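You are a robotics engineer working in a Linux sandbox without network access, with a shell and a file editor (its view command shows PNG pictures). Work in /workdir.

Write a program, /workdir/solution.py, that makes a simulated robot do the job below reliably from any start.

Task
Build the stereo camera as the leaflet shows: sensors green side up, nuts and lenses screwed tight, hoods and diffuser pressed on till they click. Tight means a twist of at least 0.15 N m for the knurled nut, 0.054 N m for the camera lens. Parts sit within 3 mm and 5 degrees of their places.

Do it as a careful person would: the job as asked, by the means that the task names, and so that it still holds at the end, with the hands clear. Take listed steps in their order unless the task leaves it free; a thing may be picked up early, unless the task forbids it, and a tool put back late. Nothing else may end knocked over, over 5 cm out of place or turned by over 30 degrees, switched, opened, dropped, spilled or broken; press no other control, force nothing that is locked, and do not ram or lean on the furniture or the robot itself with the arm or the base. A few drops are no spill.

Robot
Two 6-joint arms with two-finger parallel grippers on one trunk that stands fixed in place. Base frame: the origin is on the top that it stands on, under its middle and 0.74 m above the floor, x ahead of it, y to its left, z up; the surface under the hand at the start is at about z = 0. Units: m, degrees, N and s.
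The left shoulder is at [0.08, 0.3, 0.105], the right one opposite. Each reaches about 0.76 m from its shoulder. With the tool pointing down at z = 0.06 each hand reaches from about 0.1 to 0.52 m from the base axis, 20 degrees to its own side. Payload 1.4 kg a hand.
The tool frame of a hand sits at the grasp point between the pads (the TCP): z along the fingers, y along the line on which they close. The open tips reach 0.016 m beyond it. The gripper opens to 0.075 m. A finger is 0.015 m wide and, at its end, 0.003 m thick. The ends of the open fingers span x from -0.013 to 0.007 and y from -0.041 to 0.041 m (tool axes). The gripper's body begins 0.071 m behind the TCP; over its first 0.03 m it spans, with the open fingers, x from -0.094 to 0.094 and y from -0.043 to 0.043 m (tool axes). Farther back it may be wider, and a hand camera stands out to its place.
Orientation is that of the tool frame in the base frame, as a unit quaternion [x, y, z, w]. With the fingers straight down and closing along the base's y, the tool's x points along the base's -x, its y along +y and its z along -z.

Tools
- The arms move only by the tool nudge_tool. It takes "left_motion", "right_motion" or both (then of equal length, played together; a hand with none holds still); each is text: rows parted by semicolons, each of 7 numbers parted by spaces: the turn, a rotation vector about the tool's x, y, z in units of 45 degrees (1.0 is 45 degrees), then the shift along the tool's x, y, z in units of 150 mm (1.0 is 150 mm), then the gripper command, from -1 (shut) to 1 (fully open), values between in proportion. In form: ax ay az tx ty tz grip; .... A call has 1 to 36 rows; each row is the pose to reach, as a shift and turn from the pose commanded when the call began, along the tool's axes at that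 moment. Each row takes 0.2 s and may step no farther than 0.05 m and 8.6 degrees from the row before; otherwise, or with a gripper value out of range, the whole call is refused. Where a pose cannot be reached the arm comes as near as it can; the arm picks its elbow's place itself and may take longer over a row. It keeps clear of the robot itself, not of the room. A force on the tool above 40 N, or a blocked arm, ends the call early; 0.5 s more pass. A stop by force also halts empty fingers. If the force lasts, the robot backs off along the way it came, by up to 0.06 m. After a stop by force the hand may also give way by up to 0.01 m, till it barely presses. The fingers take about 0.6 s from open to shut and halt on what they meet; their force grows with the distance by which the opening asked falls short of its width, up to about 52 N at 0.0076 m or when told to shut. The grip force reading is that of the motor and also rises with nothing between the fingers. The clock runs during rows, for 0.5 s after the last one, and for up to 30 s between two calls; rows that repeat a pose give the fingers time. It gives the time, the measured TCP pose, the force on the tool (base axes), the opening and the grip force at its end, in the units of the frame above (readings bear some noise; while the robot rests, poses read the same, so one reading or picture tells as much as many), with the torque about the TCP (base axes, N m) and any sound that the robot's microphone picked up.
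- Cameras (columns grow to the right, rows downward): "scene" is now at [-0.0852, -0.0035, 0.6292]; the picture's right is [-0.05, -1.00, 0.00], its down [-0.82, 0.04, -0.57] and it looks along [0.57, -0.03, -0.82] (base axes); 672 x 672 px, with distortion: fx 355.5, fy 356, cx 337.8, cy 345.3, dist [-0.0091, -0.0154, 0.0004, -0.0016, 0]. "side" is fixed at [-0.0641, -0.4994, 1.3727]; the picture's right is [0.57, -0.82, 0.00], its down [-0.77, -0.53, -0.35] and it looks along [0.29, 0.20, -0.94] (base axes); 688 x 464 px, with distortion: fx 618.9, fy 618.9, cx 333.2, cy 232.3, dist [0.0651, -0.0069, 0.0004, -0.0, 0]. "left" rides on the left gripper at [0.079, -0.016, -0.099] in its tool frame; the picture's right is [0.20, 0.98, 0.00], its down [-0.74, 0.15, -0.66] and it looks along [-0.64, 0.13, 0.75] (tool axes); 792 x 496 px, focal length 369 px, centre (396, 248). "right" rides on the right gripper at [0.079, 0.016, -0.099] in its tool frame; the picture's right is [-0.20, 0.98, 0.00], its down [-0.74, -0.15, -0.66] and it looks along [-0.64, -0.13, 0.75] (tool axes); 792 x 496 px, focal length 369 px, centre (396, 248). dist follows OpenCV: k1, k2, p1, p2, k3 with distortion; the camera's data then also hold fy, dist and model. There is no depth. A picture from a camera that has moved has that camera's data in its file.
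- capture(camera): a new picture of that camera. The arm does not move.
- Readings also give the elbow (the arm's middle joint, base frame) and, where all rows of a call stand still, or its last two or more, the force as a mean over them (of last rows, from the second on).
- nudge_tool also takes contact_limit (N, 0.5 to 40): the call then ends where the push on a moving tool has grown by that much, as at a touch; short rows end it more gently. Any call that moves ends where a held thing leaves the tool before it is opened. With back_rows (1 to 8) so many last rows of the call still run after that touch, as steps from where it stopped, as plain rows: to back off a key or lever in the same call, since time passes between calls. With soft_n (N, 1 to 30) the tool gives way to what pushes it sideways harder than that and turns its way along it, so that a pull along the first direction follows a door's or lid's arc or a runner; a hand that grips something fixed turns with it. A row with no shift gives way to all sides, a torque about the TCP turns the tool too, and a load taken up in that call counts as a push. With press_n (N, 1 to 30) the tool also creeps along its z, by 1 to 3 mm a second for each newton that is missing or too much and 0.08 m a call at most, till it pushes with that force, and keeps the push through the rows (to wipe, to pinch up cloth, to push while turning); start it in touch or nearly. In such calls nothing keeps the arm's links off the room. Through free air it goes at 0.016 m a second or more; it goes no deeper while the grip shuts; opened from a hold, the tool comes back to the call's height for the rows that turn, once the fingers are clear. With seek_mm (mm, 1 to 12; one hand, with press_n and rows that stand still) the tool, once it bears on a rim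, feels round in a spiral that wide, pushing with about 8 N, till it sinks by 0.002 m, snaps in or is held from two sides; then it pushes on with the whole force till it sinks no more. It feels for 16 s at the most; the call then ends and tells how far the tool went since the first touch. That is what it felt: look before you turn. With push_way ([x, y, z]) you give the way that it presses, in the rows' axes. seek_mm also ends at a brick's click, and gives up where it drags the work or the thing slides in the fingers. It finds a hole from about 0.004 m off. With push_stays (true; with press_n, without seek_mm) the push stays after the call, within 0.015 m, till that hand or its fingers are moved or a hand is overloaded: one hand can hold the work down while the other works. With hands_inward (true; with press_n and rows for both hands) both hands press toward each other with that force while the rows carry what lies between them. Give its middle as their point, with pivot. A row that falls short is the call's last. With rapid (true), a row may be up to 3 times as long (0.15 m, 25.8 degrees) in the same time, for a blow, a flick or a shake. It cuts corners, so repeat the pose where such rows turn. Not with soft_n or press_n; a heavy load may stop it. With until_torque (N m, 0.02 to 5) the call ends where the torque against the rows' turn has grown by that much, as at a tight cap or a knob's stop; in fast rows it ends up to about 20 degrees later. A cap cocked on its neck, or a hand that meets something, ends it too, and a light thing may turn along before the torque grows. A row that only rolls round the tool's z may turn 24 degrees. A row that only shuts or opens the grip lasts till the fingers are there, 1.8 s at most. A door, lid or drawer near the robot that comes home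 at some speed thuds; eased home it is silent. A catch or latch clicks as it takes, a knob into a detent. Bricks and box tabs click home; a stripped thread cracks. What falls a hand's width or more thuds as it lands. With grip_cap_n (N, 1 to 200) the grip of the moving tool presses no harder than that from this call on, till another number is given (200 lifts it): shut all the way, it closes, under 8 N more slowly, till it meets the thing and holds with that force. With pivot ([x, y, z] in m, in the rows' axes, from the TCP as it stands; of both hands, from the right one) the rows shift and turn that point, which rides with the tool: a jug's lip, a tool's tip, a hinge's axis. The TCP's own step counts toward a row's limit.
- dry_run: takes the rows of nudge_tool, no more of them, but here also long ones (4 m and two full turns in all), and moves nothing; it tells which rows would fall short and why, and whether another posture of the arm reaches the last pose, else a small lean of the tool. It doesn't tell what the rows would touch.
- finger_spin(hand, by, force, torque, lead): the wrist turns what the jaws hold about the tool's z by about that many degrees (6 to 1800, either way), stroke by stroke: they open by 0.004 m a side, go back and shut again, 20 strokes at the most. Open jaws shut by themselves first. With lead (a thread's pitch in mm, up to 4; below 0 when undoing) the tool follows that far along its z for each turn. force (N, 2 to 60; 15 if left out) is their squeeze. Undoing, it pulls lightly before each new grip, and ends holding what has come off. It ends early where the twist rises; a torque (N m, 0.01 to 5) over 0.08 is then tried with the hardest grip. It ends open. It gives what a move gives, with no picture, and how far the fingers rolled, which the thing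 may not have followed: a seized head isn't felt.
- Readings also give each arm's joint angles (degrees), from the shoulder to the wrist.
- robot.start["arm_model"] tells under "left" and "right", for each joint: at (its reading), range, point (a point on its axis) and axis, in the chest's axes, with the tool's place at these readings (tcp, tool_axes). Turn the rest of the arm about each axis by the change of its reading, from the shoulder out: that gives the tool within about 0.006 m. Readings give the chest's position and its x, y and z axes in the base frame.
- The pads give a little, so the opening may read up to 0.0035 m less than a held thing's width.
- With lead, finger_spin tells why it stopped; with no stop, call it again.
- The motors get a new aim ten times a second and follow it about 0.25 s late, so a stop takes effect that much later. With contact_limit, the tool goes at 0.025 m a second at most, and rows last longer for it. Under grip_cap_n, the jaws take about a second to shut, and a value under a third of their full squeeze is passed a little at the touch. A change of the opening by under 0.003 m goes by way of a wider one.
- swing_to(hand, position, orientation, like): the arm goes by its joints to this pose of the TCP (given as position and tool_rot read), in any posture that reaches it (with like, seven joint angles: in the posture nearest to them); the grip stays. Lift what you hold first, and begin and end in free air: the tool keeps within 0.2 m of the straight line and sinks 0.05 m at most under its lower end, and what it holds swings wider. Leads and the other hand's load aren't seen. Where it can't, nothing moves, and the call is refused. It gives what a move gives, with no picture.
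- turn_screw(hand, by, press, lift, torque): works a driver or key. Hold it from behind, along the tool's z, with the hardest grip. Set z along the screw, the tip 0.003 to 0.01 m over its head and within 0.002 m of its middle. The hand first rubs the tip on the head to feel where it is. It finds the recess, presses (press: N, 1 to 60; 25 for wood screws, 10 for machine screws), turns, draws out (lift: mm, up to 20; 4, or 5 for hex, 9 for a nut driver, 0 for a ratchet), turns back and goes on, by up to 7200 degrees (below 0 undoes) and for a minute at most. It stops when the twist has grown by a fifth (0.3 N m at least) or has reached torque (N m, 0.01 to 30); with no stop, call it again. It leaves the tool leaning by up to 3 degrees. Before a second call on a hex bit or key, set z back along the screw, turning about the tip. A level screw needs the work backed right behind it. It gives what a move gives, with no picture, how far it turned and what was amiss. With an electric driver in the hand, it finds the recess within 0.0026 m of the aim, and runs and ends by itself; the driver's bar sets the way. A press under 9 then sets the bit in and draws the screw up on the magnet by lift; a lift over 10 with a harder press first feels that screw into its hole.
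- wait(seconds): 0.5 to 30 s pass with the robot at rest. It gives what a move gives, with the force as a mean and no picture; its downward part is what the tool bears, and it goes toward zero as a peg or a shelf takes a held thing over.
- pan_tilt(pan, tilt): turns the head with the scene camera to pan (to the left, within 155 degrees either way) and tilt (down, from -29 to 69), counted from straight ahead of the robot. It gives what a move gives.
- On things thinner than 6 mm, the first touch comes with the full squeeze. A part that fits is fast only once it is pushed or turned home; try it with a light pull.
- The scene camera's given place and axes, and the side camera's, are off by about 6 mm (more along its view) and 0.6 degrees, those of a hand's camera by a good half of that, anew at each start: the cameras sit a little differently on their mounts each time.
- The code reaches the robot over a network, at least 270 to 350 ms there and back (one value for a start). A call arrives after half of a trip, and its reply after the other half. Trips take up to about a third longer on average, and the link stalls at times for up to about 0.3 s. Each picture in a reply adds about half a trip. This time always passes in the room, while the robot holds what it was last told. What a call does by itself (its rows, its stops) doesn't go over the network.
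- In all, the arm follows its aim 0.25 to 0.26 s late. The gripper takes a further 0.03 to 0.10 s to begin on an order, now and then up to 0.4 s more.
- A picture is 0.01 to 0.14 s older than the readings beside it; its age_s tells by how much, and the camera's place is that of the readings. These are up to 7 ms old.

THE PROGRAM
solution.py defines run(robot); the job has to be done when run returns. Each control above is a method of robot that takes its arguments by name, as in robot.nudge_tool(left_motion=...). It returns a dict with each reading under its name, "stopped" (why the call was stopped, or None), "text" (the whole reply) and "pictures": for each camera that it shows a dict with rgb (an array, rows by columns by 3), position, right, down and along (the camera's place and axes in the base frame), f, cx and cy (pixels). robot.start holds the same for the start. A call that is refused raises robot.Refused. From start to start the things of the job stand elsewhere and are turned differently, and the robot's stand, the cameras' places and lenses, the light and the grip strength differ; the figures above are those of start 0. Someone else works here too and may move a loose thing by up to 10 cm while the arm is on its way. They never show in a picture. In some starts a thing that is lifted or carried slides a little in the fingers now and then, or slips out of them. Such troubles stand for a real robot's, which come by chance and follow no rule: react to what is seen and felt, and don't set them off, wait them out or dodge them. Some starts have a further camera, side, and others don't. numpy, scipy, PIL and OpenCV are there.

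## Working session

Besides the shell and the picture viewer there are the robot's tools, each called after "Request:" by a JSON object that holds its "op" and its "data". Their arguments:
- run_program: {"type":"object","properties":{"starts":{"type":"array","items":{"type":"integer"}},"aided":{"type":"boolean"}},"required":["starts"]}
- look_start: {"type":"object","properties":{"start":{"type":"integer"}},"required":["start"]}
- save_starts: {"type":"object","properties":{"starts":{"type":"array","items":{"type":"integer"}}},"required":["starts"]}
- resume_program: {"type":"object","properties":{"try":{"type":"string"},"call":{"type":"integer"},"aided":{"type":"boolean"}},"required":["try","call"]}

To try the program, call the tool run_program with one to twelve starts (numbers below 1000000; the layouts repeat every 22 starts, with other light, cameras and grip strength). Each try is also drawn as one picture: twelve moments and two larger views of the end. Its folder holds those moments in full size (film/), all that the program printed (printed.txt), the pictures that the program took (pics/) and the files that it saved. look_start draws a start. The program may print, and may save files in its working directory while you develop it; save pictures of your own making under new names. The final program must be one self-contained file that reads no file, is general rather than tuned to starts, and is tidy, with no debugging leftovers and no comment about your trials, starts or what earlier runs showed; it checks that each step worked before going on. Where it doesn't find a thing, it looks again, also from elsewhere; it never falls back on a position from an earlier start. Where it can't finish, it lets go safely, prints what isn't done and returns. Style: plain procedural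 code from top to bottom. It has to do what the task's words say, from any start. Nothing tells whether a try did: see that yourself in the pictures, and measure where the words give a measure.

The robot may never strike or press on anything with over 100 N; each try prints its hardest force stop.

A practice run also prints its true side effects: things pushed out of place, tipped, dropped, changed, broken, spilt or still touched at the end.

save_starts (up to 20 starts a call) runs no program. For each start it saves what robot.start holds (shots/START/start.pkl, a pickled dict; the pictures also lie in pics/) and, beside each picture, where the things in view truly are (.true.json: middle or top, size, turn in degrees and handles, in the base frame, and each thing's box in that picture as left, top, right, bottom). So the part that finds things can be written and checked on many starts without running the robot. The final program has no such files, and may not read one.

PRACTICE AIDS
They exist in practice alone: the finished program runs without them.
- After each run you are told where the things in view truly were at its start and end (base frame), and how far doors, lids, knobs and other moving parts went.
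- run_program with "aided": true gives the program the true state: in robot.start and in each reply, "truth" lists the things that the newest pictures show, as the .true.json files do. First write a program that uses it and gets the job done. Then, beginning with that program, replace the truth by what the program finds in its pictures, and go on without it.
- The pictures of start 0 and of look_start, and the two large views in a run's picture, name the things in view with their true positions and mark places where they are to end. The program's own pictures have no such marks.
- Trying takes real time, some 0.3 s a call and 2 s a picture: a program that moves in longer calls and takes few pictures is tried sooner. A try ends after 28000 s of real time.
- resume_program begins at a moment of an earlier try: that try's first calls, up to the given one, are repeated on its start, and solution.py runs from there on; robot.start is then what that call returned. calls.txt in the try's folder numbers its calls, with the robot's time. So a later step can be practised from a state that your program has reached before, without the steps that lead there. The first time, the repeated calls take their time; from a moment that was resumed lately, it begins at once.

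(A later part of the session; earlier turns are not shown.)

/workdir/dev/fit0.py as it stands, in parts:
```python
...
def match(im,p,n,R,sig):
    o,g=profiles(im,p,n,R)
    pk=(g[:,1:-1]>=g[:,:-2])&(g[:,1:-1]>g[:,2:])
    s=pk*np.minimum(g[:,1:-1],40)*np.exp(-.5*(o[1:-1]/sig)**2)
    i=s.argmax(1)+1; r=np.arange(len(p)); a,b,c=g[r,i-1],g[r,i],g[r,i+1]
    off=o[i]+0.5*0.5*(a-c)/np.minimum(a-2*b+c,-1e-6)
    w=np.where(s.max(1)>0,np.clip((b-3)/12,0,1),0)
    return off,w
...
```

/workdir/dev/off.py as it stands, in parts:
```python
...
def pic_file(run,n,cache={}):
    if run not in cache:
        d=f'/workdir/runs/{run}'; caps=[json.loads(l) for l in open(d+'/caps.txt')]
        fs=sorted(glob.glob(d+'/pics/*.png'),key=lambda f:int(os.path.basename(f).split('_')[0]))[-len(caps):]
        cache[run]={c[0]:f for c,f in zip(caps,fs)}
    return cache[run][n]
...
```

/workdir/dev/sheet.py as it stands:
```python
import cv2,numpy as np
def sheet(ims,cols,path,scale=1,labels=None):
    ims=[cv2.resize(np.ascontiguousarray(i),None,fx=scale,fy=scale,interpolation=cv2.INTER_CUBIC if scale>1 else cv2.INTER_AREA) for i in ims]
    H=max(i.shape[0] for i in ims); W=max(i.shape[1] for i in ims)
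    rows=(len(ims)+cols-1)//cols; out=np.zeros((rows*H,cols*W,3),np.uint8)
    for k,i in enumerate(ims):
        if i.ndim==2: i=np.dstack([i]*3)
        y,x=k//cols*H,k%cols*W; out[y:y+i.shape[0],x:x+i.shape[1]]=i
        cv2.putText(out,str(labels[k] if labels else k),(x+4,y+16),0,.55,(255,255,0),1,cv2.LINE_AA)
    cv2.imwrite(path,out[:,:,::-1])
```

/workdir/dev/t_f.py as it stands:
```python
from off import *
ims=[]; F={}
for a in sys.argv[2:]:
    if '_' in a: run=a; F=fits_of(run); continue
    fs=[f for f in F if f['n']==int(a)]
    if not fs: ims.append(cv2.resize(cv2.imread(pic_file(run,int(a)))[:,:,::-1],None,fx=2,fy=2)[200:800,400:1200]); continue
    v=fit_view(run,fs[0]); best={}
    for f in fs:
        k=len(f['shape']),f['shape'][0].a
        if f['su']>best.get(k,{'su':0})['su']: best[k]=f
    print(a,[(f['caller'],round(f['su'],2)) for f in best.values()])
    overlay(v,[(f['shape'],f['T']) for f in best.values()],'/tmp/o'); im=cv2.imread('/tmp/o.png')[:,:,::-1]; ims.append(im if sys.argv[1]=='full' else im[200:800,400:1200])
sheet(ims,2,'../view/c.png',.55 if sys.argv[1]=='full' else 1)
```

```bash
cd /workdir && cut -c1-200 runs/025_start5/out.txt | sed -n '/^\[172 /,/^\[260 /p' | grep -v round | head -50; sed -n '88,93p;172,225p' runs/025_start5/calls.txt | cut -c1-100 | tr '\n' '|'; echo; cat runs/025_start5/printed.txt | head; ls runs/025_start5/film
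```

```text
[172 377s] SETBACK the fingers did not shut on the sensor board as they should ['run', 'main', 'run', 'build_in', 'pick']
Setback: the fingers did not shut on the sensor board as they should
[182 390s] ===== sensor board 60 cpu125 20:33 220MB
[182 390s]  plan right pitch 24 q6 -11 w36 cost 3.2 True (171.5 251.3 17.9) trust 0.74
[185 408s]  observe right True 2 of 19
[185 408s]  search sensor board
[193 425s]  plan right pitch 24 q6 -11 w36 cost 3.2 True (171.3 251.4 17.9) trust 0.74
[196 441s]  observe right True 3 of 19
[196 441s]  plan right pitch 24 q6 -11 w36 cost 2.5 True (170.8 251.4 17.9) trust 0.74
[206 456s]  picked open 35.3 su 0.93 (0.8 0.0 0.3 0.0 -0.3 0.1)
[210 463s]   load (0.1 0.0 -0.0 0.3 -0.1 0.3) su 0.99
[210 463s]   work (0.6 0.6 -0.0 -0.1 0.1 -0.0) su 0.84
[212 465s]   load (0.1 -0.0 -0.0 0.0 0.0 0.0) su 0.99
[212 465s]   work (0.0 -0.0 -0.1 -0.0 0.0 -0.0) su 0.84
[216 471s]   lined (0.3 -0.7 20.7 -0.5 0.2 0.1) F(-1.3 -0.6 -1.0) cmd (0.2 0.6 3.0)
[217 474s]   lower 13.0 (-0.6 -0.6 12.4 -0.1 0.2 0.2) F(-0.1 1.4 -1.3)
[218 476s]   lower -6.0 (-0.6 -0.3 0.3 -0.4 0.4 0.1) F(-0.3 -0.1 5.5)
[219 476s]   load (0.1 -0.0 -0.0 -0.2 -0.0 -0.4) su 0.94
[219 476s]   held True (-0.0 -0.2 -0.3) along 0.2 across 0.3
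[222 480s]   seen z -0.02 su 1.00
[222 480s] ===== light filter -60 cpu137 20:34 223MB
[222 480s]  plan left pitch 0 q6 43 w40 cost 1.8 True (268.7 204.9 30.3) trust 0.75
[227 488s]  observe left True 3 of 18
[227 488s]  plan left pitch 0 q6 -19 w24 cost 1.5 True (295.4 111.2 30.3) trust 0.79
[230 494s]  observe left True 1 of 19
[230 494s]  plan left pitch 0 q6 -17 w24 cost 0.9 True (250.1 72.4 30.3) trust 0.77
[232 496s]  observe left True 1 of 19
[232 496s]  plan left pitch 0 q6 -27 w24 cost 0.9 True (210.3 62.9 30.3) trust 0.56
[235 498s]  observe left True 1 of 19
[235 498s]  plan left pitch 0 q6 -33 w24 cost 0.9 True (172.6 65.0 30.3) trust 0.57
[238 501s]  observe left True 1 of 19
[238 501s] SETBACK no light filter was where it seemed to be ['main', 'run', 'build_in', 'pick', 'approach']
Setback: no light filter was where it seemed to be
[248 517s] ===== light filter -60 cpu148 20:35 223MB
[248 517s]  plan left pitch 0 q6 51 w40 cost 1.5 True (264.9 179.5 30.3) trust 0.80
[251 528s]  observe left True 0 of 17
[251 528s]  search light filter
[283 594s]  observe left True 0 of 16
[286 602s]  observe left True 0 of 16
[289 610s]  observe left True 7 of 16
[292 617s]  observe left True 0 of 16
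[298 626s]  observe right True 2 of 16
[301 631s]  observe right True 2 of 16
[304 638s]  observe right True 0 of 15
[308 649s]  observe right True 1 of 15
[314 658s]  observe left True 6 of 15
[317 664s]  observe left True 0 of 15
[320 669s]  observe left True 1 of 16
[320 669s]  plan left pitch 0 q6 36 w24 cost 1.2 True (17.1 424.7 30.3) trust 0.65
[323 672s]  observe left True 0 of 16
88 182.8 s capture|89 183.6 s dry_run|90 187.5 s nudge_tool|91 187.8 s dry_run|92 189.6 s nudge_tool|93 190.8 s nudge_tool|172 377.3 s nudge_tool|173 378.5 s nudge_tool|174 380.6 s nudge_tool|175 380.9 s dry_run|176 383.1 s nudge_tool|177 385.1 s pan_tilt|178 385.4 s capture|179 387.5 s pan_tilt|180 387.8 s capture|181 390.4 s pan_tilt|182 390.8 s capture|183 400.5 s dry_run|184 408.0 s nudge_tool|185 408.3 s capture|186 409.9 s dry_run|187 417.4 s nudge_tool|188 419.3 s pan_tilt|189 419.6 s capture|190 421.7 s pan_tilt|191 422.0 s capture|192 424.7 s pan_tilt|193 425.0 s capture|194 433.8 s dry_run|195 441.2 s nudge_tool|196 441.5 s capture|197 443.7 s nudge_tool|198 445.7 s nudge_tool|199 446.0 s capture|200 447.8 s nudge_tool|201 449.3 s nudge_tool|202 450.8 s nudge_tool|203 452.5 s nudge_tool|204 452.8 s capture|205 454.4 s nudge_tool|206 456.5 s nudge_tool|207 456.8 s dry_run|208 461.1 s nudge_tool|209 463.3 s nudge_tool|210 463.6 s capture|211 465.2 s nudge_tool|212 465.5 s capture|213 467.0 s nudge_tool|214 468.4 s nudge_tool|215 469.8 s nudge_tool|216 471.2 s nudge_tool|217 474.3 s nudge_tool|218 476.5 s nudge_tool|219 476.8 s capture|220 478.3 s nudge_tool|221 480.3 s nudge_tool|222 480.6 s capture|223 481.5 s dry_run|224 485.1 s nudge_tool|225 485.4 s dry_run|
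00_0s.png
01_89s.png
02_257s.png
03_353s.png
04_512s.png
05_560s.png
06_680s.png
07_705s.png
08_755s.png
09_797s.png
10_832s.png
11_851s.png
```

```bash
cd /workdir && cat > dev/t_p.py <<'E'
"""t_p.py RUN n... : sheet of the pictures taken at (or last before) these calls"""
from off import *
ims=[]
for a in sys.argv[1:]:
    if '_' in a: run=a; caps=[json.loads(l)[0] for l in open(f'/workdir/runs/{run}/caps.txt')]; continue
    n=max(c for c in caps if c<=int(a)); im=cv2.imread(pic_file(run,n))[:,:,::-1].copy()
    im=cv2.resize(im,(int(im.shape[1]*420/im.shape[0]),420)); cv2.putText(im,str(n),(5,20),0,.7,(255,255,0),2); ims.append(im)
rows=[[]]
for im in ims:
    if sum(i.shape[1] for i in rows[-1])+im.shape[1]>1700: rows.append([])
    rows[-1].append(im)
rows=[np.hstack(r) for r in rows]; W=max(r.shape[1] for r in rows)
cv2.imwrite('/workdir/view/c.png',np.vstack([np.pad(r,((0,0),(0,W-r.shape[1]),(0,0))) for r in rows])[:,:,::-1])
E
cd dev && python t_p.py 025_start5 57 59 98 100 178 180 228 230 105 162
```

```text
(no output)
```

View /workdir/view/c.png

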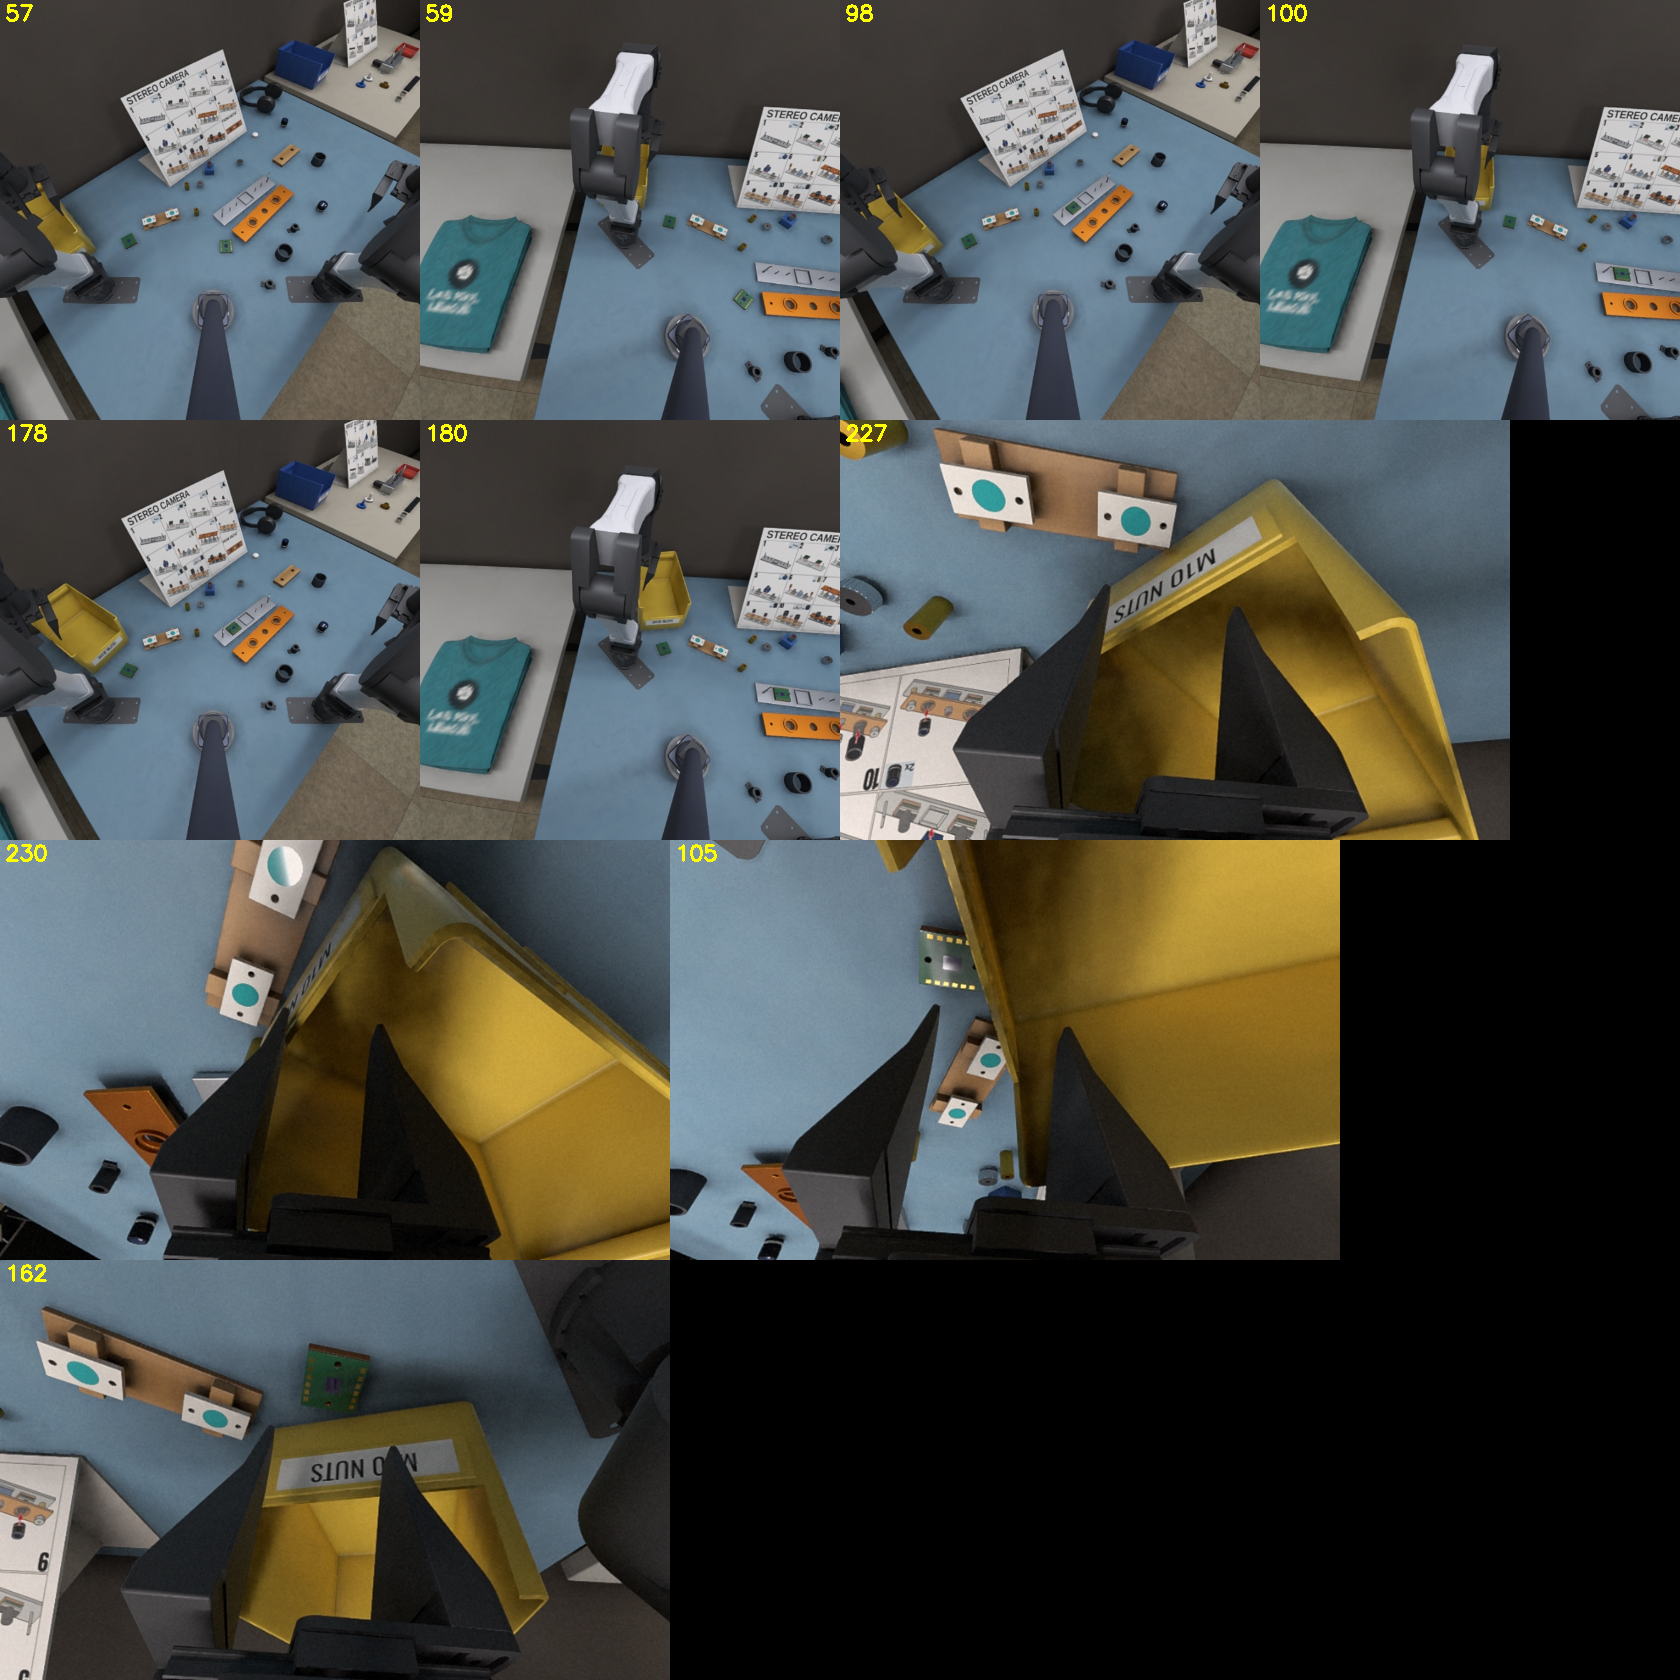

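```bash
cd /workdir && grep -v "hardest press of base, trunk or arm so far': '36 N'}$" runs/025_start9/out.txt | cut -c1-250 | head -40; grep -h "leant" runs/025_start*/out.txt | cut -c1-50 | wc -l;  grep -l "leant" runs/025_start*/out.txt; cd dev;  python t_p.py 025_start9 12 14 16 21 25 28 31 47 49 51
```

```text
[6 7s] round nut74:8 boar74:2 filt74:3 diff63@618,-188 hood54@766,-74 filt67:3 boar63:3 hold60:5 hood50:9 lens52:8 lens54:8 hold54:6 spac63:3 spac63:4 plat78:6 plat74:6 nut69:4 leaflet (669.0 147.0) 106
[17 32s] round nut74:7 boar75:2 filt74:3 diff63@618,-188 hood54@765,-74 filt67:3 boar63:3 hold60:5 hood50:9 lens52:8 lens54:7 hold56:6 spac63:3 spac63:4 plat78:6 plat74:6 nut71:4 leaflet (392.0 289.0) 28
[22 51s]  observe left True 10 of 17
[24 56s] SETBACK the arm was stopped on its way ['main', 'run', 'survey', 'calibrate_arm', 'travel']
[25 56s]  observe left True 14 of 17
[28 63s]  observe left True 11 of 17
[30 70s] SETBACK the arm was stopped on its way ['main', 'run', 'survey', 'calibrate_arm', 'travel']
[31 70s]  observe left True 13 of 17
[34 76s]  observe left True 8 of 17
[36 84s] SETBACK the arm was stopped on its way ['run', 'survey', 'calibrate_arm', 'tuck', 'travel']
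Setback: the arm was stopped on its way
[42 91s] round nut81:5 boar75:2 filt74:3 diff78@617,-190 hood83@764,-76 filt79:2 boar67:2 hold86:4 hood82:6 lens73:6 lens58:5 hold87:4 spac86:2 spac86:2 plat85:4 plat85:4 nut85:3 proj62:5 leaflet (518.0 220.0) 76
[51 120s] round nut81:5 boar75:2 filt74:3 diff78@617,-190 hood83@764,-76 filt79:2 boar67:2 hold86:4 hood82:6 lens73:6 lens58:5 hold87:4 spac86:2 spac86:2 plat85:4 plat85:4 nut85:3 proj64:5 leaflet (524.0 217.0) 77
[56 139s]  observe left True 10 of 18
[59 146s]  observe left True 10 of 18
[62 151s]  observe left True 9 of 18
[65 158s]  observe left True 12 of 19
[68 164s]  observe left True 5 of 19
[70 170s] calibrated left (-0.1 0.6 -0.1 -0.8 0.3 4.3 0.1 0.1 0.3 0.1) (0.8 5.3 1.4) mount (-2.5 2.3 0.2) misfit (0.3 1.1 3.0)
[75 176s]  observe right True 12 of 19
[78 182s]  observe right True 9 of 19
[81 188s]  observe right True 12 of 19
[84 195s]  observe right True 8 of 19
[87 201s]  observe right True 7 of 19
[89 208s] calibrated right (0.1 0.3 0.3 0.6 -0.4 0.8 0.1 0.1 0.1 -0.9) (6.9 1.3 1.0) mount (-2.2 -3.0 3.7) misfit (0.3 1.2 2.9)
[95 216s] round nut86:1 boar75:1 filt77:2 diff82@616,-196 hood83@763,-83 filt79:1 boar68:2 hold86:2 hood82:1 lens73:2 hold87:2 spac88:2 spac86:1 plat86:2 plat86:1 nut86:1 proj68:2 lens75:0 hold39@640,-87 leaflet (519.0 214.0) 76
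[95 216s] ===== sensor board -60 cpu98 20:29 195MB
[95 216s]  plan right pitch 12 q6 47 w36 cost 2.3 True (71.0 137.7 17.7) trust 0.75
[98 235s]  observe right True 2 of 19
[98 235s]  plan right pitch 12 q6 47 w36 cost 1.3 True (71.0 137.6 17.7) trust 0.79
[102 241s]    !! nudge_tool None {'right hand out of reach, approached as far as the arm can': "row 4 (row 4: the arm would meet the robot's body; short by 0.005 m and 0.0 degrees)", 'hardest press of base, trunk or arm so far': '36 
[102 241s] SETBACK the arm was stopped on its way ['main', 'run', 'build_in', 'pick', 'follow']
Setback: the arm was stopped on its way
[112 259s] round nut86:2 boar79:1 filt77:2 diff82@616,-196 hood83@763,-83 filt79:2 boar69:2 hold86:2 hood82:1 lens73:2 hold87:2 spac88:2 spac86:1 plat86:2 plat86:1 nut86:1 proj68:2 lens75:1 hold39@639,-87 leaflet (519.0 214.0) 76
[112 259s] ===== sensor board -60 cpu110 20:30 195MB
[112 259s]  plan right pitch 0 q6 -38 w40 cost 2.5 True (69.5 139.0 17.0) trust 0.79
[115 278s]  observe right True 4 of 19
[115 278s]  plan right pitch 0 q6 -38 w40 cost 1.9 True (69.5 139.0 17.0) trust 0.82
[117 282s] SETBACK the arm was stopped on its way ['main', 'run', 'build_in', 'pick', 'follow']
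Setback: the arm was stopped on its way
4
runs/025_start9/out.txt
```

View /workdir/view/c.png

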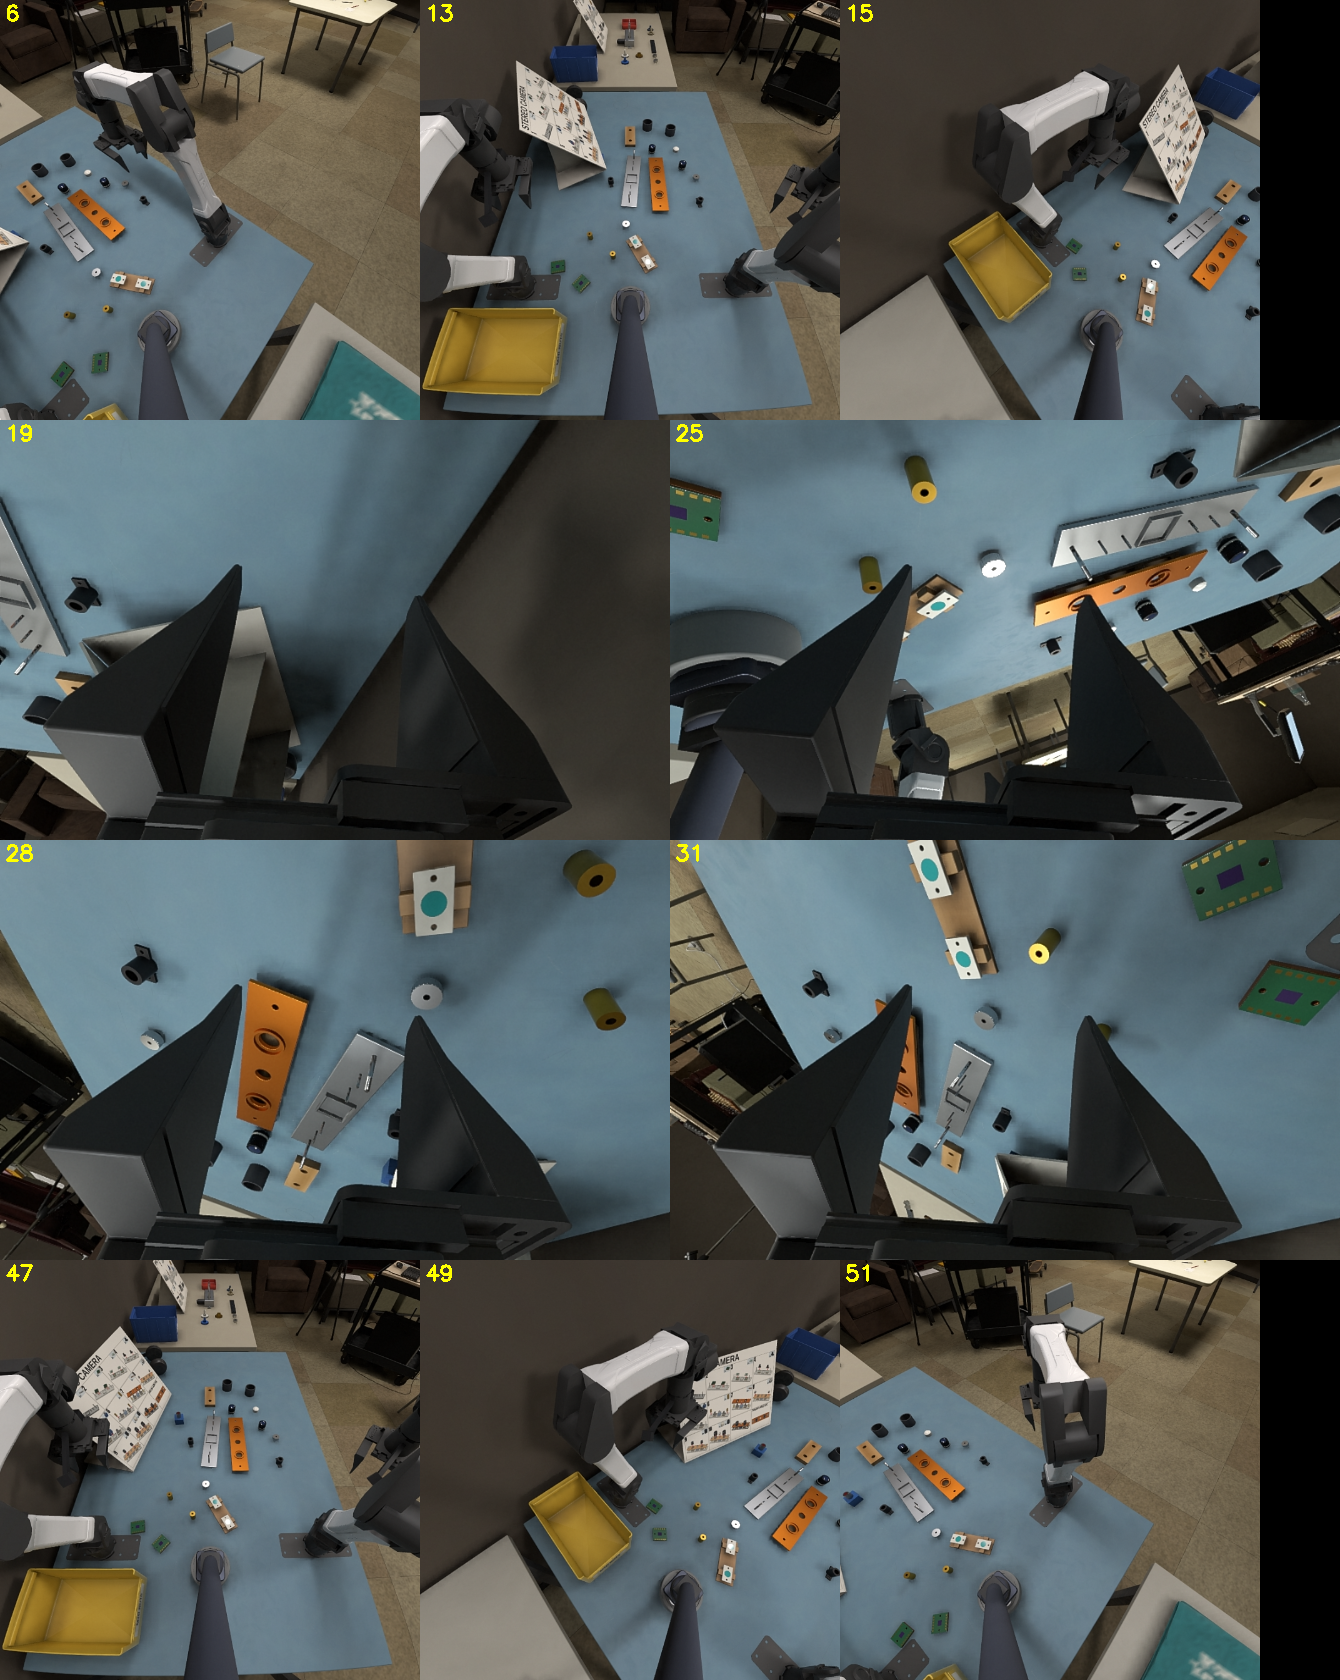

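```bash
cd /workdir && f() { sed -n "/^\[$2 /,/^\[$3 /p" runs/025_start$1/out.txt | grep -v -E "observe|Setback:|load \(" | cut -c1-${4:-150}; }; echo 6; f 6 150 214; echo 13;  f 13 130 150
```

```text
6
13
```

```bash
cd /workdir/dev; python t_p.py 025_start6 163 166 170 178 180 182; grep -n "" ../runs/025_start6/caps.txt | sed -n '/\[15[0-9]/,/\[19/p' | tr '\n' ' '
```

```text
41:[155, "right", 0.075, 0.0227] 42:[158, "right", 0.075, 0.0358] 43:[161, "right", 0.075, 0.0397] 44:[167, "right", 0.075, 0.0397] 45:[179, "scene", 0.075, 0.052] 46:[181, "scene", 0.075, 0.052] 47:[183, "scene", 0.075, 0.052] 48:[206, "scene", 0.075, 0.064] 49:[208, "scene", 0.075, 0.064] 50:[210, "scene", 0.075, 0.064] 51:[213, "right", 0.075, 0.04] 
```

```bash
cd /workdir && cat > dev/lg.sh <<'E'
#!/bin/bash
# lg.sh RUN from to [exclude-regex] [width]
awk -v a=$2 -v b=$3 '{ if (match($0,/^\[[0-9]+/)) n=substr($0,2,RLENGTH-1)+0; if (n>=a && n<=b) print }' /workdir/runs/$1/out.txt | grep -v -E "${4:-observe|Setback:|round}" | cut -c1-${5:-170}
E
chmod +x dev/lg.sh; echo 6; dev/lg.sh 025_start6 125 214; echo 13; dev/lg.sh 025_start13 125 165; cd dev;  python t_p.py 025_start6 161 167 025_start13 141 146
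```

```text
6
[127 260s]   seen z -1.01 su 0.99
[127 260s] ===== light filter -60 cpu62 20:29 188MB
[127 260s]  plan right pitch 0 q6 -72 w24 cost 1.5 True (296.3 10.6 30.3) trust 0.78
[132 268s]  plan right pitch 0 q6 -72 w24 cost 0.9 True (296.1 10.5 30.3) trust 0.78
[143 284s]  picked open 22.7 su 1.00 (-0.3 0.1 0.0 -0.0 -0.1 -0.3)
[147 288s]   load (-0.1 -0.0 0.1 -0.4 -0.0 -0.0) su 0.99
[147 288s]   work (-0.7 -1.3 -1.2 -0.6 -0.3 0.2) su 0.88
[149 291s]   load (-0.2 0.0 0.2 -0.1 0.2 -0.0) su 0.98
[149 291s]   work (-0.4 -0.3 0.0 -0.1 -0.0 0.1) su 0.88
[152 296s]   lined (0.7 -0.1 15.3 0.1 0.0 0.1) F(-0.3 -0.5 -0.6) cmd (-0.5 0.3 -0.8)
[153 298s]   lower 5.0 (0.2 0.5 8.2 0.4 0.0 0.1) F(1.3 0.7 0.5)
[154 300s]   lower -6.0 (0.2 0.4 1.1 0.4 0.1 0.1) F(1.1 -0.2 4.3)
[155 300s]   load (0.2 -0.0 -0.2 0.0 -0.2 0.1) su 0.95
[155 300s]   held True (0.2 -0.1 0.8) along -0.5 across 0.6
[158 304s]   seen z 0.81 su 0.93
[158 304s] ===== light filter 60 cpu64 20:30 188MB
[158 304s]  plan right pitch 0 q6 -84 w24 cost 1.7 True (231.5 46.6 30.3) trust 0.68
[161 308s]  plan right pitch 0 q6 -82 w24 cost 1.3 True (231.3 46.4 30.3) trust 0.80
[171 323s] SETBACK the fingers did not shut on the light filter as they should ['run', 'main', 'run', 'build_in', 'pick']
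[183 343s] ===== light filter 60 cpu74 20:31 196MB
[183 343s]  plan right pitch 12 q6 -87 w24 cost 2.2 True (220.2 33.4 31.0) trust 0.65
[184 343s]    dry s; no clear posture reaches the last pose from here; it does with the tool turned by [6.0, 14.0, 0.0] degrees about the base axes)
[185 343s]    dry s; no clear posture reaches the last pose from here; it does with the tool turned by [6.0, 14.0, 0.0] degrees about the base axes)
[186 343s]    dry s; no clear posture reaches the last pose from here; it does with the tool turned by [6.0, 14.0, 0.0] degrees about the base axes)
[187 343s]    dry s; no clear posture reaches the last pose from here; it does with the tool turned by [6.0, 14.0, 0.0] degrees about the base axes)
[188 343s]    dry s; no clear posture reaches the last pose from here; it does with the tool turned by [6.0, 14.0, 0.0] degrees about the base axes)
[189 343s]    dry s; no clear posture reaches the last pose from here; it does with the tool turned by [6.0, 14.0, 0.0] degrees about the base axes)
[190 343s]    dry s; no clear posture reaches the last pose from here; it does with the tool turned by [6.0, 14.0, 0.0] degrees about the base axes)
[191 343s]    dry s; no clear posture reaches the last pose from here; it does with the tool turned by [6.0, 14.0, 0.0] degrees about the base axes)
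[192 343s]    dry s; no clear posture reaches the last pose from here; it does with the tool turned by [6.0, 14.0, 0.0] degrees about the base axes)
[193 343s]    dry s; no clear posture reaches the last pose from here; it does with the tool turned by [6.0, 14.0, 0.0] degrees about the base axes)
[194 343s]    dry s; no clear posture reaches the last pose from here; it does with the tool turned by [6.0, 14.0, 0.0] degrees about the base axes)
[195 343s]    dry s; no clear posture reaches the last pose from here; it does with the tool turned by [6.0, 14.0, 0.0] degrees about the base axes)
[196 343s]    dry s; no clear posture reaches the last pose from here; it does with the tool turned by [6.0, 14.0, 0.0] degrees about the base axes)
[197 343s]    dry s; no clear posture reaches the last pose from here; it does with the tool turned by [6.0, 14.0, 0.0] degrees about the base axes)
[198 343s]    dry s; no clear posture reaches the last pose from here; it does with the tool turned by [6.0, 14.0, 0.0] degrees about the base axes)
[199 343s]    dry s; no clear posture reaches the last pose from here; it does with the tool turned by [6.0, 14.0, 0.0] degrees about the base axes)
[200 343s]    dry s; no clear posture reaches the last pose from here; it does with the tool turned by [6.0, 14.0, 0.0] degrees about the base axes)
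[201 343s]    dry s; no clear posture reaches the last pose from here; it does with the tool turned by [6.0, 14.0, 0.0] degrees about the base axes)
[202 343s]    dry s; no clear posture reaches the last pose from here; it does with the tool turned by [6.0, 14.0, 0.0] degrees about the base axes)
[203 343s]    dry s; no clear posture reaches the last pose from here; it does with the tool turned by [6.0, 14.0, 0.0] degrees about the base axes)
[203 343s] SETBACK no free way was found ['build_in', 'pick', 'approach', 'go_over', 'travel']
[210 368s] ===== light filter 60 cpu81 20:32 198MB
[210 368s]  plan right pitch 12 q6 91 w24 cost 2.8 True (223.8 31.4 31.0) trust 0.65
[213 382s]  plan right pitch 12 q6 90 w24 cost 1.9 True (223.4 31.3 31.0) trust 0.81
[214 385s]    !! nudge_tool None {'left hand out of reach, approached as far as the arm can': 'row 2 (row 2: the arm would meet the other arm; short by 0.01 m and 0.0 deg
[214 385s] SETBACK the arm was stopped on its way ['make_way', 'tuck', 'travel', 'rise', 'follow']
13
[125 245s]  picked open 22.9 su 1.00 (-0.1 -0.1 -0.6 -0.0 0.1 -0.0)
[129 251s]   load (-0.1 0.0 0.1 0.2 0.0 0.2) su 0.95
[129 251s]   work (-1.2 -0.5 0.3 0.3 0.5 -0.2) su 0.88
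[131 253s]   load (0.1 0.0 -0.1 0.1 -0.1 0.1) su 1.00
[131 253s]   work (0.7 -0.5 -0.0 0.1 0.1 0.1) su 0.84
[133 256s]   lined (0.4 -0.5 15.3 0.0 0.2 0.1) F(-0.8 -0.2 -0.5) cmd (0.4 0.2 -0.8)
[134 259s]   lower 5.0 (-0.1 -0.8 6.7 0.0 0.2 0.1) F(-0.2 -0.9 0.3)
[135 260s]   lower -6.0 (0.1 -0.0 -0.3 0.0 0.0 0.1) F(-0.5 -0.8 3.9)
[136 260s]   load (-0.3 -0.0 0.3 0.1 0.2 -0.2) su 0.93
[136 260s]   held True (0.7 -0.2 0.7) along -0.9 across 0.4
[139 264s]   seen z 0.09 su 0.99
[139 264s] ===== light filter 60 cpu67 20:29 190MB
[139 264s]  plan left pitch 0 q6 -65 w24 cost 1.4 True (359.8 314.0 30.3) trust 0.72
[142 268s]  plan left pitch 0 q6 -65 w24 cost 1.0 True (359.6 314.2 30.3) trust 0.85
[149 278s] SETBACK the fingers did not shut on the light filter as they should ['run', 'main', 'run', 'build_in', 'pick']
[159 293s] ===== light filter 60 cpu79 20:30 197MB
[159 293s]  plan left pitch 0 q6 23 w40 cost 1.6 True (345.0 308.1 30.3) trust 0.50
[162 306s]  plan left pitch 0 q6 22 w40 cost 1.2 True (344.0 306.9 30.3) trust 0.82
```

View /workdir/view/c.png

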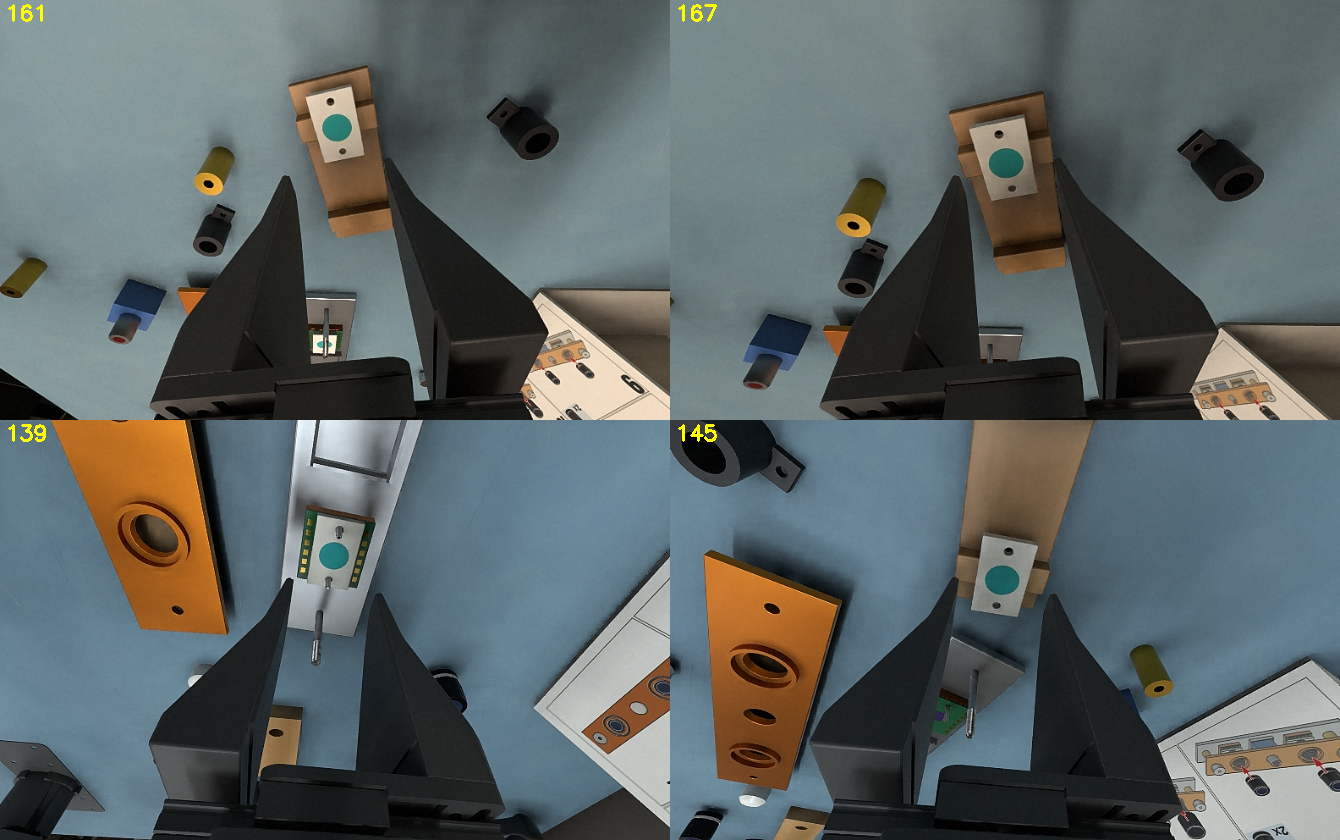

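```bash
cd /workdir; echo 7; dev/lg.sh 025_start7 76 90; echo 8; dev/lg.sh 025_start8 90 135 "observe|Setback:|round|dry"; echo 4; dev/lg.sh 025_start4 275 345 "observe|Setback:|round|load \("; echo 4b; dev/lg.sh 025_start4 440 490 "observe|Setback:|round|load \("; tail -12 runs/025_start4/out.txt | cut -c1-150
```

```text
7
[76 186s]   load (-0.1 0.1 -0.1 0.3 -0.7 0.4) su 0.96
[76 186s]   work (1.2 -2.4 0.5 -0.5 -0.0 -0.2) su 0.84
[78 188s]   load (0.0 -0.1 0.0 0.0 -0.1 -0.1) su 0.98
[78 188s]   work (1.4 0.1 -0.1 -0.1 0.0 0.2) su 0.86
[82 195s]   lined (-0.4 0.2 22.1 0.1 -0.0 0.1) F(0.6 0.0 -0.6) cmd (0.4 0.4 0.4)
[83 198s]   lower 13.0 (-0.1 0.2 21.0 0.1 0.1 0.1) F(0.1 0.7 7.4)
[85 209s]   felt (-3.2 0.8 3.1 -2.0 1.5 0.1) F(-0.1 -0.1 0.0)
[86 210s]   lower -6.0 (-0.5 -0.2 1.8 -0.8 0.2 -0.1) F(-0.8 0.6 7.2)
[87 210s]   load (0.1 0.1 0.1 -0.0 -0.3 0.0) su 0.95
[87 210s] SETBACK the work is not where it was ['run', 'build_in', 'insert', 'held_in_seat', 'find_work']
8
[94 183s] SETBACK no free way was found ['build_in', 'pick', 'approach', 'go_over', 'travel']
[101 194s] ===== sensor board 60 cpu63 20:28 201MB
[101 194s]  plan right pitch 24 q6 71 w40 cost 4.2 True (-50.9 105.6 17.9) trust 0.74
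[104 210s]  plan right pitch 24 q6 71 w40 cost 3.4 True (-51.2 105.6 17.9) trust 0.75
[114 224s]  picked open 39.1 su 1.00 (-0.0 1.6 -3.5 0.1 0.3 0.0)
[118 234s]   load (-0.0 -0.1 -0.5 -2.0 -0.3 -0.1) su 0.98
[118 234s]   work (-0.6 -0.9 0.1 0.5 -0.6 -0.3) su 0.74
[120 236s]   load (0.0 -0.0 0.0 -0.1 -0.1 -0.0) su 0.97
[120 236s]   work (0.1 0.1 0.2 0.4 -0.1 -0.1) su 0.72
[124 242s]   lined (-1.1 -0.5 25.2 -0.4 0.4 0.0) F(-1.8 -0.2 -1.2) cmd (1.3 0.7 2.8)
[125 246s]   lower 13.0 (-1.2 -0.4 18.6 -0.2 0.4 0.0) F(0.9 0.6 4.8)
[127 252s]   felt (-1.3 1.9 -1.1 -0.2 0.7 0.1) F(0.8 0.3 1.0)
[128 253s]   lower -6.0 (-0.3 0.6 -1.2 0.1 0.1 -0.0) F(0.9 -0.7 3.1)
[129 253s]   load (-0.1 -0.2 0.0 -0.2 0.1 0.0) su 0.93
[129 253s] SETBACK the work is not where it was ['run', 'build_in', 'insert', 'held_in_seat', 'find_work']
4
[276 478s]   work (-0.2 -0.4 0.6 -0.2 0.1 0.3) su 0.72
[278 480s]   work (0.6 -0.3 0.1 -0.0 0.1 -0.1) su 0.72
[279 482s]   lined (-0.2 -0.2 48.6 0.1 0.3 -0.2) F(-0.4 0.5 -1.3) cmd (-0.4 0.1 -0.1)
[280 484s]   lower 39.0 (-0.3 -0.1 44.2 0.0 0.2 -0.2) F(1.7 1.4 5.7)
[282 503s]   felt (-0.2 -0.4 44.6 -0.7 -1.3 0.2) F(0.2 1.4 0.5)
[287 509s]   work (-1.0 0.1 0.9 -0.2 0.1 -0.4) su 0.87
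[289 511s]   work (-0.6 0.1 0.2 -0.1 -0.0 0.1) su 0.86
[290 513s]   lined (-0.3 -0.3 48.3 -0.1 0.3 0.3) F(0.6 0.1 -0.5) cmd (-0.0 0.0 0.8)
[291 516s]   lower 39.0 (0.0 0.2 44.6 0.1 0.2 0.2) F(0.4 0.8 5.3)
[293 534s]   felt (-1.6 1.0 44.7 0.9 -0.1 0.5) F(0.6 -0.5 -0.6)
[298 539s]   work (-0.4 0.7 0.4 0.2 0.1 0.3) su 0.68
[300 542s]   work (-0.0 0.0 0.3 0.1 0.0 0.1) su 0.67
[303 546s]   lined (0.7 0.0 48.5 -0.1 -0.0 -0.0) F(-0.5 -0.5 -0.5) cmd (-0.6 -0.1 0.0)
[304 549s]   lower 39.0 (0.6 0.2 44.9 0.0 -0.1 -0.0) F(1.0 2.3 3.9)
[306 567s]   felt (-0.5 2.4 45.1 -0.2 -0.3 -0.0) F(0.5 0.4 0.4)
[311 572s]   work (1.4 -0.4 1.0 -0.3 0.1 -0.5) su 0.86
[313 574s]   work (-0.3 -0.4 0.1 -0.2 -0.0 0.0) su 0.84
[315 577s]   lined (-0.2 -0.2 49.1 0.2 0.0 0.1) F(-0.4 -0.6 1.3) cmd (-0.0 -0.1 -0.3)
[316 580s]   lower 39.0 (-0.4 -0.2 41.7 0.2 -0.1 0.1) F(-0.1 0.1 -0.4)
[317 584s]   lower -6.0 (-0.9 0.9 26.4 1.7 -0.6 0.0) F(1.6 -1.2 17.8)
[319 594s]   felt (0.7 -0.1 -1.6 1.2 1.1 0.3) F(-0.2 -0.2 0.0)
[320 594s]   held False (-1.5 0.7 -1.9) along 0.9 across 2.3
[320 594s] SETBACK the spacer did not go in ['run', 'main', 'run', 'build_in', 'insert']
[330 610s] ===== spacer -108 cpu72 20:37 192MB
[334 616s]   work (-2.7 0.5 0.7 -0.5 0.0 0.2) su 0.84
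[336 618s]   work (-0.5 -0.1 -0.0 -0.2 0.0 0.0) su 0.83
[339 623s]   lined (0.4 -0.6 48.4 -0.0 -0.1 -0.1) F(-0.3 0.2 -0.2) cmd (-0.3 0.2 0.1)
[340 626s]   lower 39.0 (1.0 -0.7 41.6 0.2 -0.2 -0.1) F(0.2 -0.7 0.3)
[341 630s]   lower -6.0 (0.8 -0.8 -0.5 0.0 -0.4 0.0) F(-0.4 -0.9 3.3)
[342 630s] SETBACK the work is not where it was ['run', 'build_in', 'insert', 'held_in_seat', 'find_work']
4b
[440 781s]   lined (-0.2 -1.3 19.8 -0.6 0.2 -0.1) F(-1.1 0.0 -2.3) cmd (0.9 0.7 3.2)
[441 785s]   lower 10.0 (0.1 -0.5 8.8 -0.2 0.1 -0.1) F(-0.9 -1.1 -1.6)
[442 787s]   lower -6.0 (-0.3 -0.0 4.9 0.4 0.0 -0.1) F(1.4 0.2 6.8)
[444 805s]   felt (-2.7 -0.3 0.8 1.2 0.6 0.6) F(-0.2 -0.6 -0.6)
[445 805s]   held True (-1.7 -0.2 1.9) along -2.6 across 0.5
[448 808s]   seen z 0.15 su 0.86
[448 808s] ===== nut -108 cpu78 20:42 192MB
[448 808s]  plan right pitch 0 q6 -79 w24 cost 0.6 True (261.6 32.8 21.5) trust 0.86
[451 812s]  plan right pitch 0 q6 -79 w24 cost 0.4 True (261.6 32.8 21.5) trust 0.86
[460 824s]  picked open 22.6 su 0.89 (0.2 0.0 -1.7 0.0 0.5 0.2)
[464 829s]   work (1.8 -1.4 0.6 0.2 -0.1 0.4) su 0.67
[466 831s]   work (-0.1 0.1 0.1 -0.1 0.1 0.3) su 0.78
[470 837s]   lined (0.6 -0.7 15.6 0.2 -0.1 0.1) F(0.5 1.2 0.2) cmd (-0.9 -0.2 1.2)
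[471 840s]   lower 5.0 (-0.1 0.7 7.5 0.2 -0.1 0.1) F(-0.1 0.1 0.0)
[472 842s]   lower -0.4 (-0.2 0.8 5.6 0.4 -0.2 0.1) F(0.7 0.4 3.5)
[474 846s]   held False (-2.4 0.8 -0.9) along -0.7 across 2.6
[479 853s] SETBACK the work is not where it was ['build_in', 'insert', 'line_up', 'measure', 'find_work']
[487 866s] ===== nut -108 cpu81 20:44 192MB
Traceback (most recent call last):
  File "/workdir/dev/wrap.py", line 108, in main
    core.run(R)
    ~~~~~~~~^^^
  File "/workdir/dev/core.py", line 1841, in run
    build_in(world, *world.to_do[0])
    ~~~~~~~~^^^^^^^^^^^^^^^^^^^^^^^^
  File "/workdir/dev/wrap.py", line 14, in g
    r=f(*a,**k)
  File "/workdir/dev/core.py", line 1799, in build_in
    insert(world, holding[0], step, place)
    ~~~~~~^^^^^^^^^^^^^^^^^^^^^^^^^^^^^^^^
  File "/workdir/dev/core.py", line 1713, in insert
    seat = slide_in(world, arm, step, line_up(world, arm, step, place))
                                      ~~~~~~~^^^^^^^^^^^^^^^^^^^^^^^^^
  File "/workdir/dev/wrap.py", line 14, in g
    r=f(*a,**k)
  File "/workdir/dev/core.py", line 1617, in line_up
    space, work = obstacles(world), known(world, world.work_kind)[0].spot.pose
                                    ~~~~~~~~~~~~~~~~~~~~~~~~~~~~~^^^
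IndexError: list index out of range
[487 866s] end cpu81
    insert(world, holding[0], step, place)
    ~~~~~~^^^^^^^^^^^^^^^^^^^^^^^^^^^^^^^^
  File "/workdir/dev/core.py", line 1713, in insert
    seat = slide_in(world, arm, step, line_up(world, arm, step, place))
                                      ~~~~~~~^^^^^^^^^^^^^^^^^^^^^^^^^
  File "/workdir/dev/wrap.py", line 14, in g
    r=f(*a,**k)
  File "/workdir/dev/core.py", line 1617, in line_up
    space, work = obstacles(world), known(world, world.work_kind)[0].spot.pose
                                    ~~~~~~~~~~~~~~~~~~~~~~~~~~~~~^^^
IndexError: list index out of range
[487 866s] end cpu81
```

```bash
cd /workdir/dev; python t_f.py full 025_start7 87 025_start8 129 025_start4 278 289 342 474
```

```text
87 [('find_load', np.float64(0.95)), ('find_work', np.float64(0.6))]
129 [('find_load', np.float64(0.93)), ('find_work', np.float64(0.54))]
278 [('find_load', np.float64(0.98)), ('find_work', np.float64(0.72))]
289 [('find_load', np.float64(0.87)), ('find_work', np.float64(0.86))]
342 [('find_load', np.float64(0.79)), ('find_work', np.float64(0.6))]
474 [('find_load', np.float64(0.88)), ('find_work', np.float64(0.73))]
```

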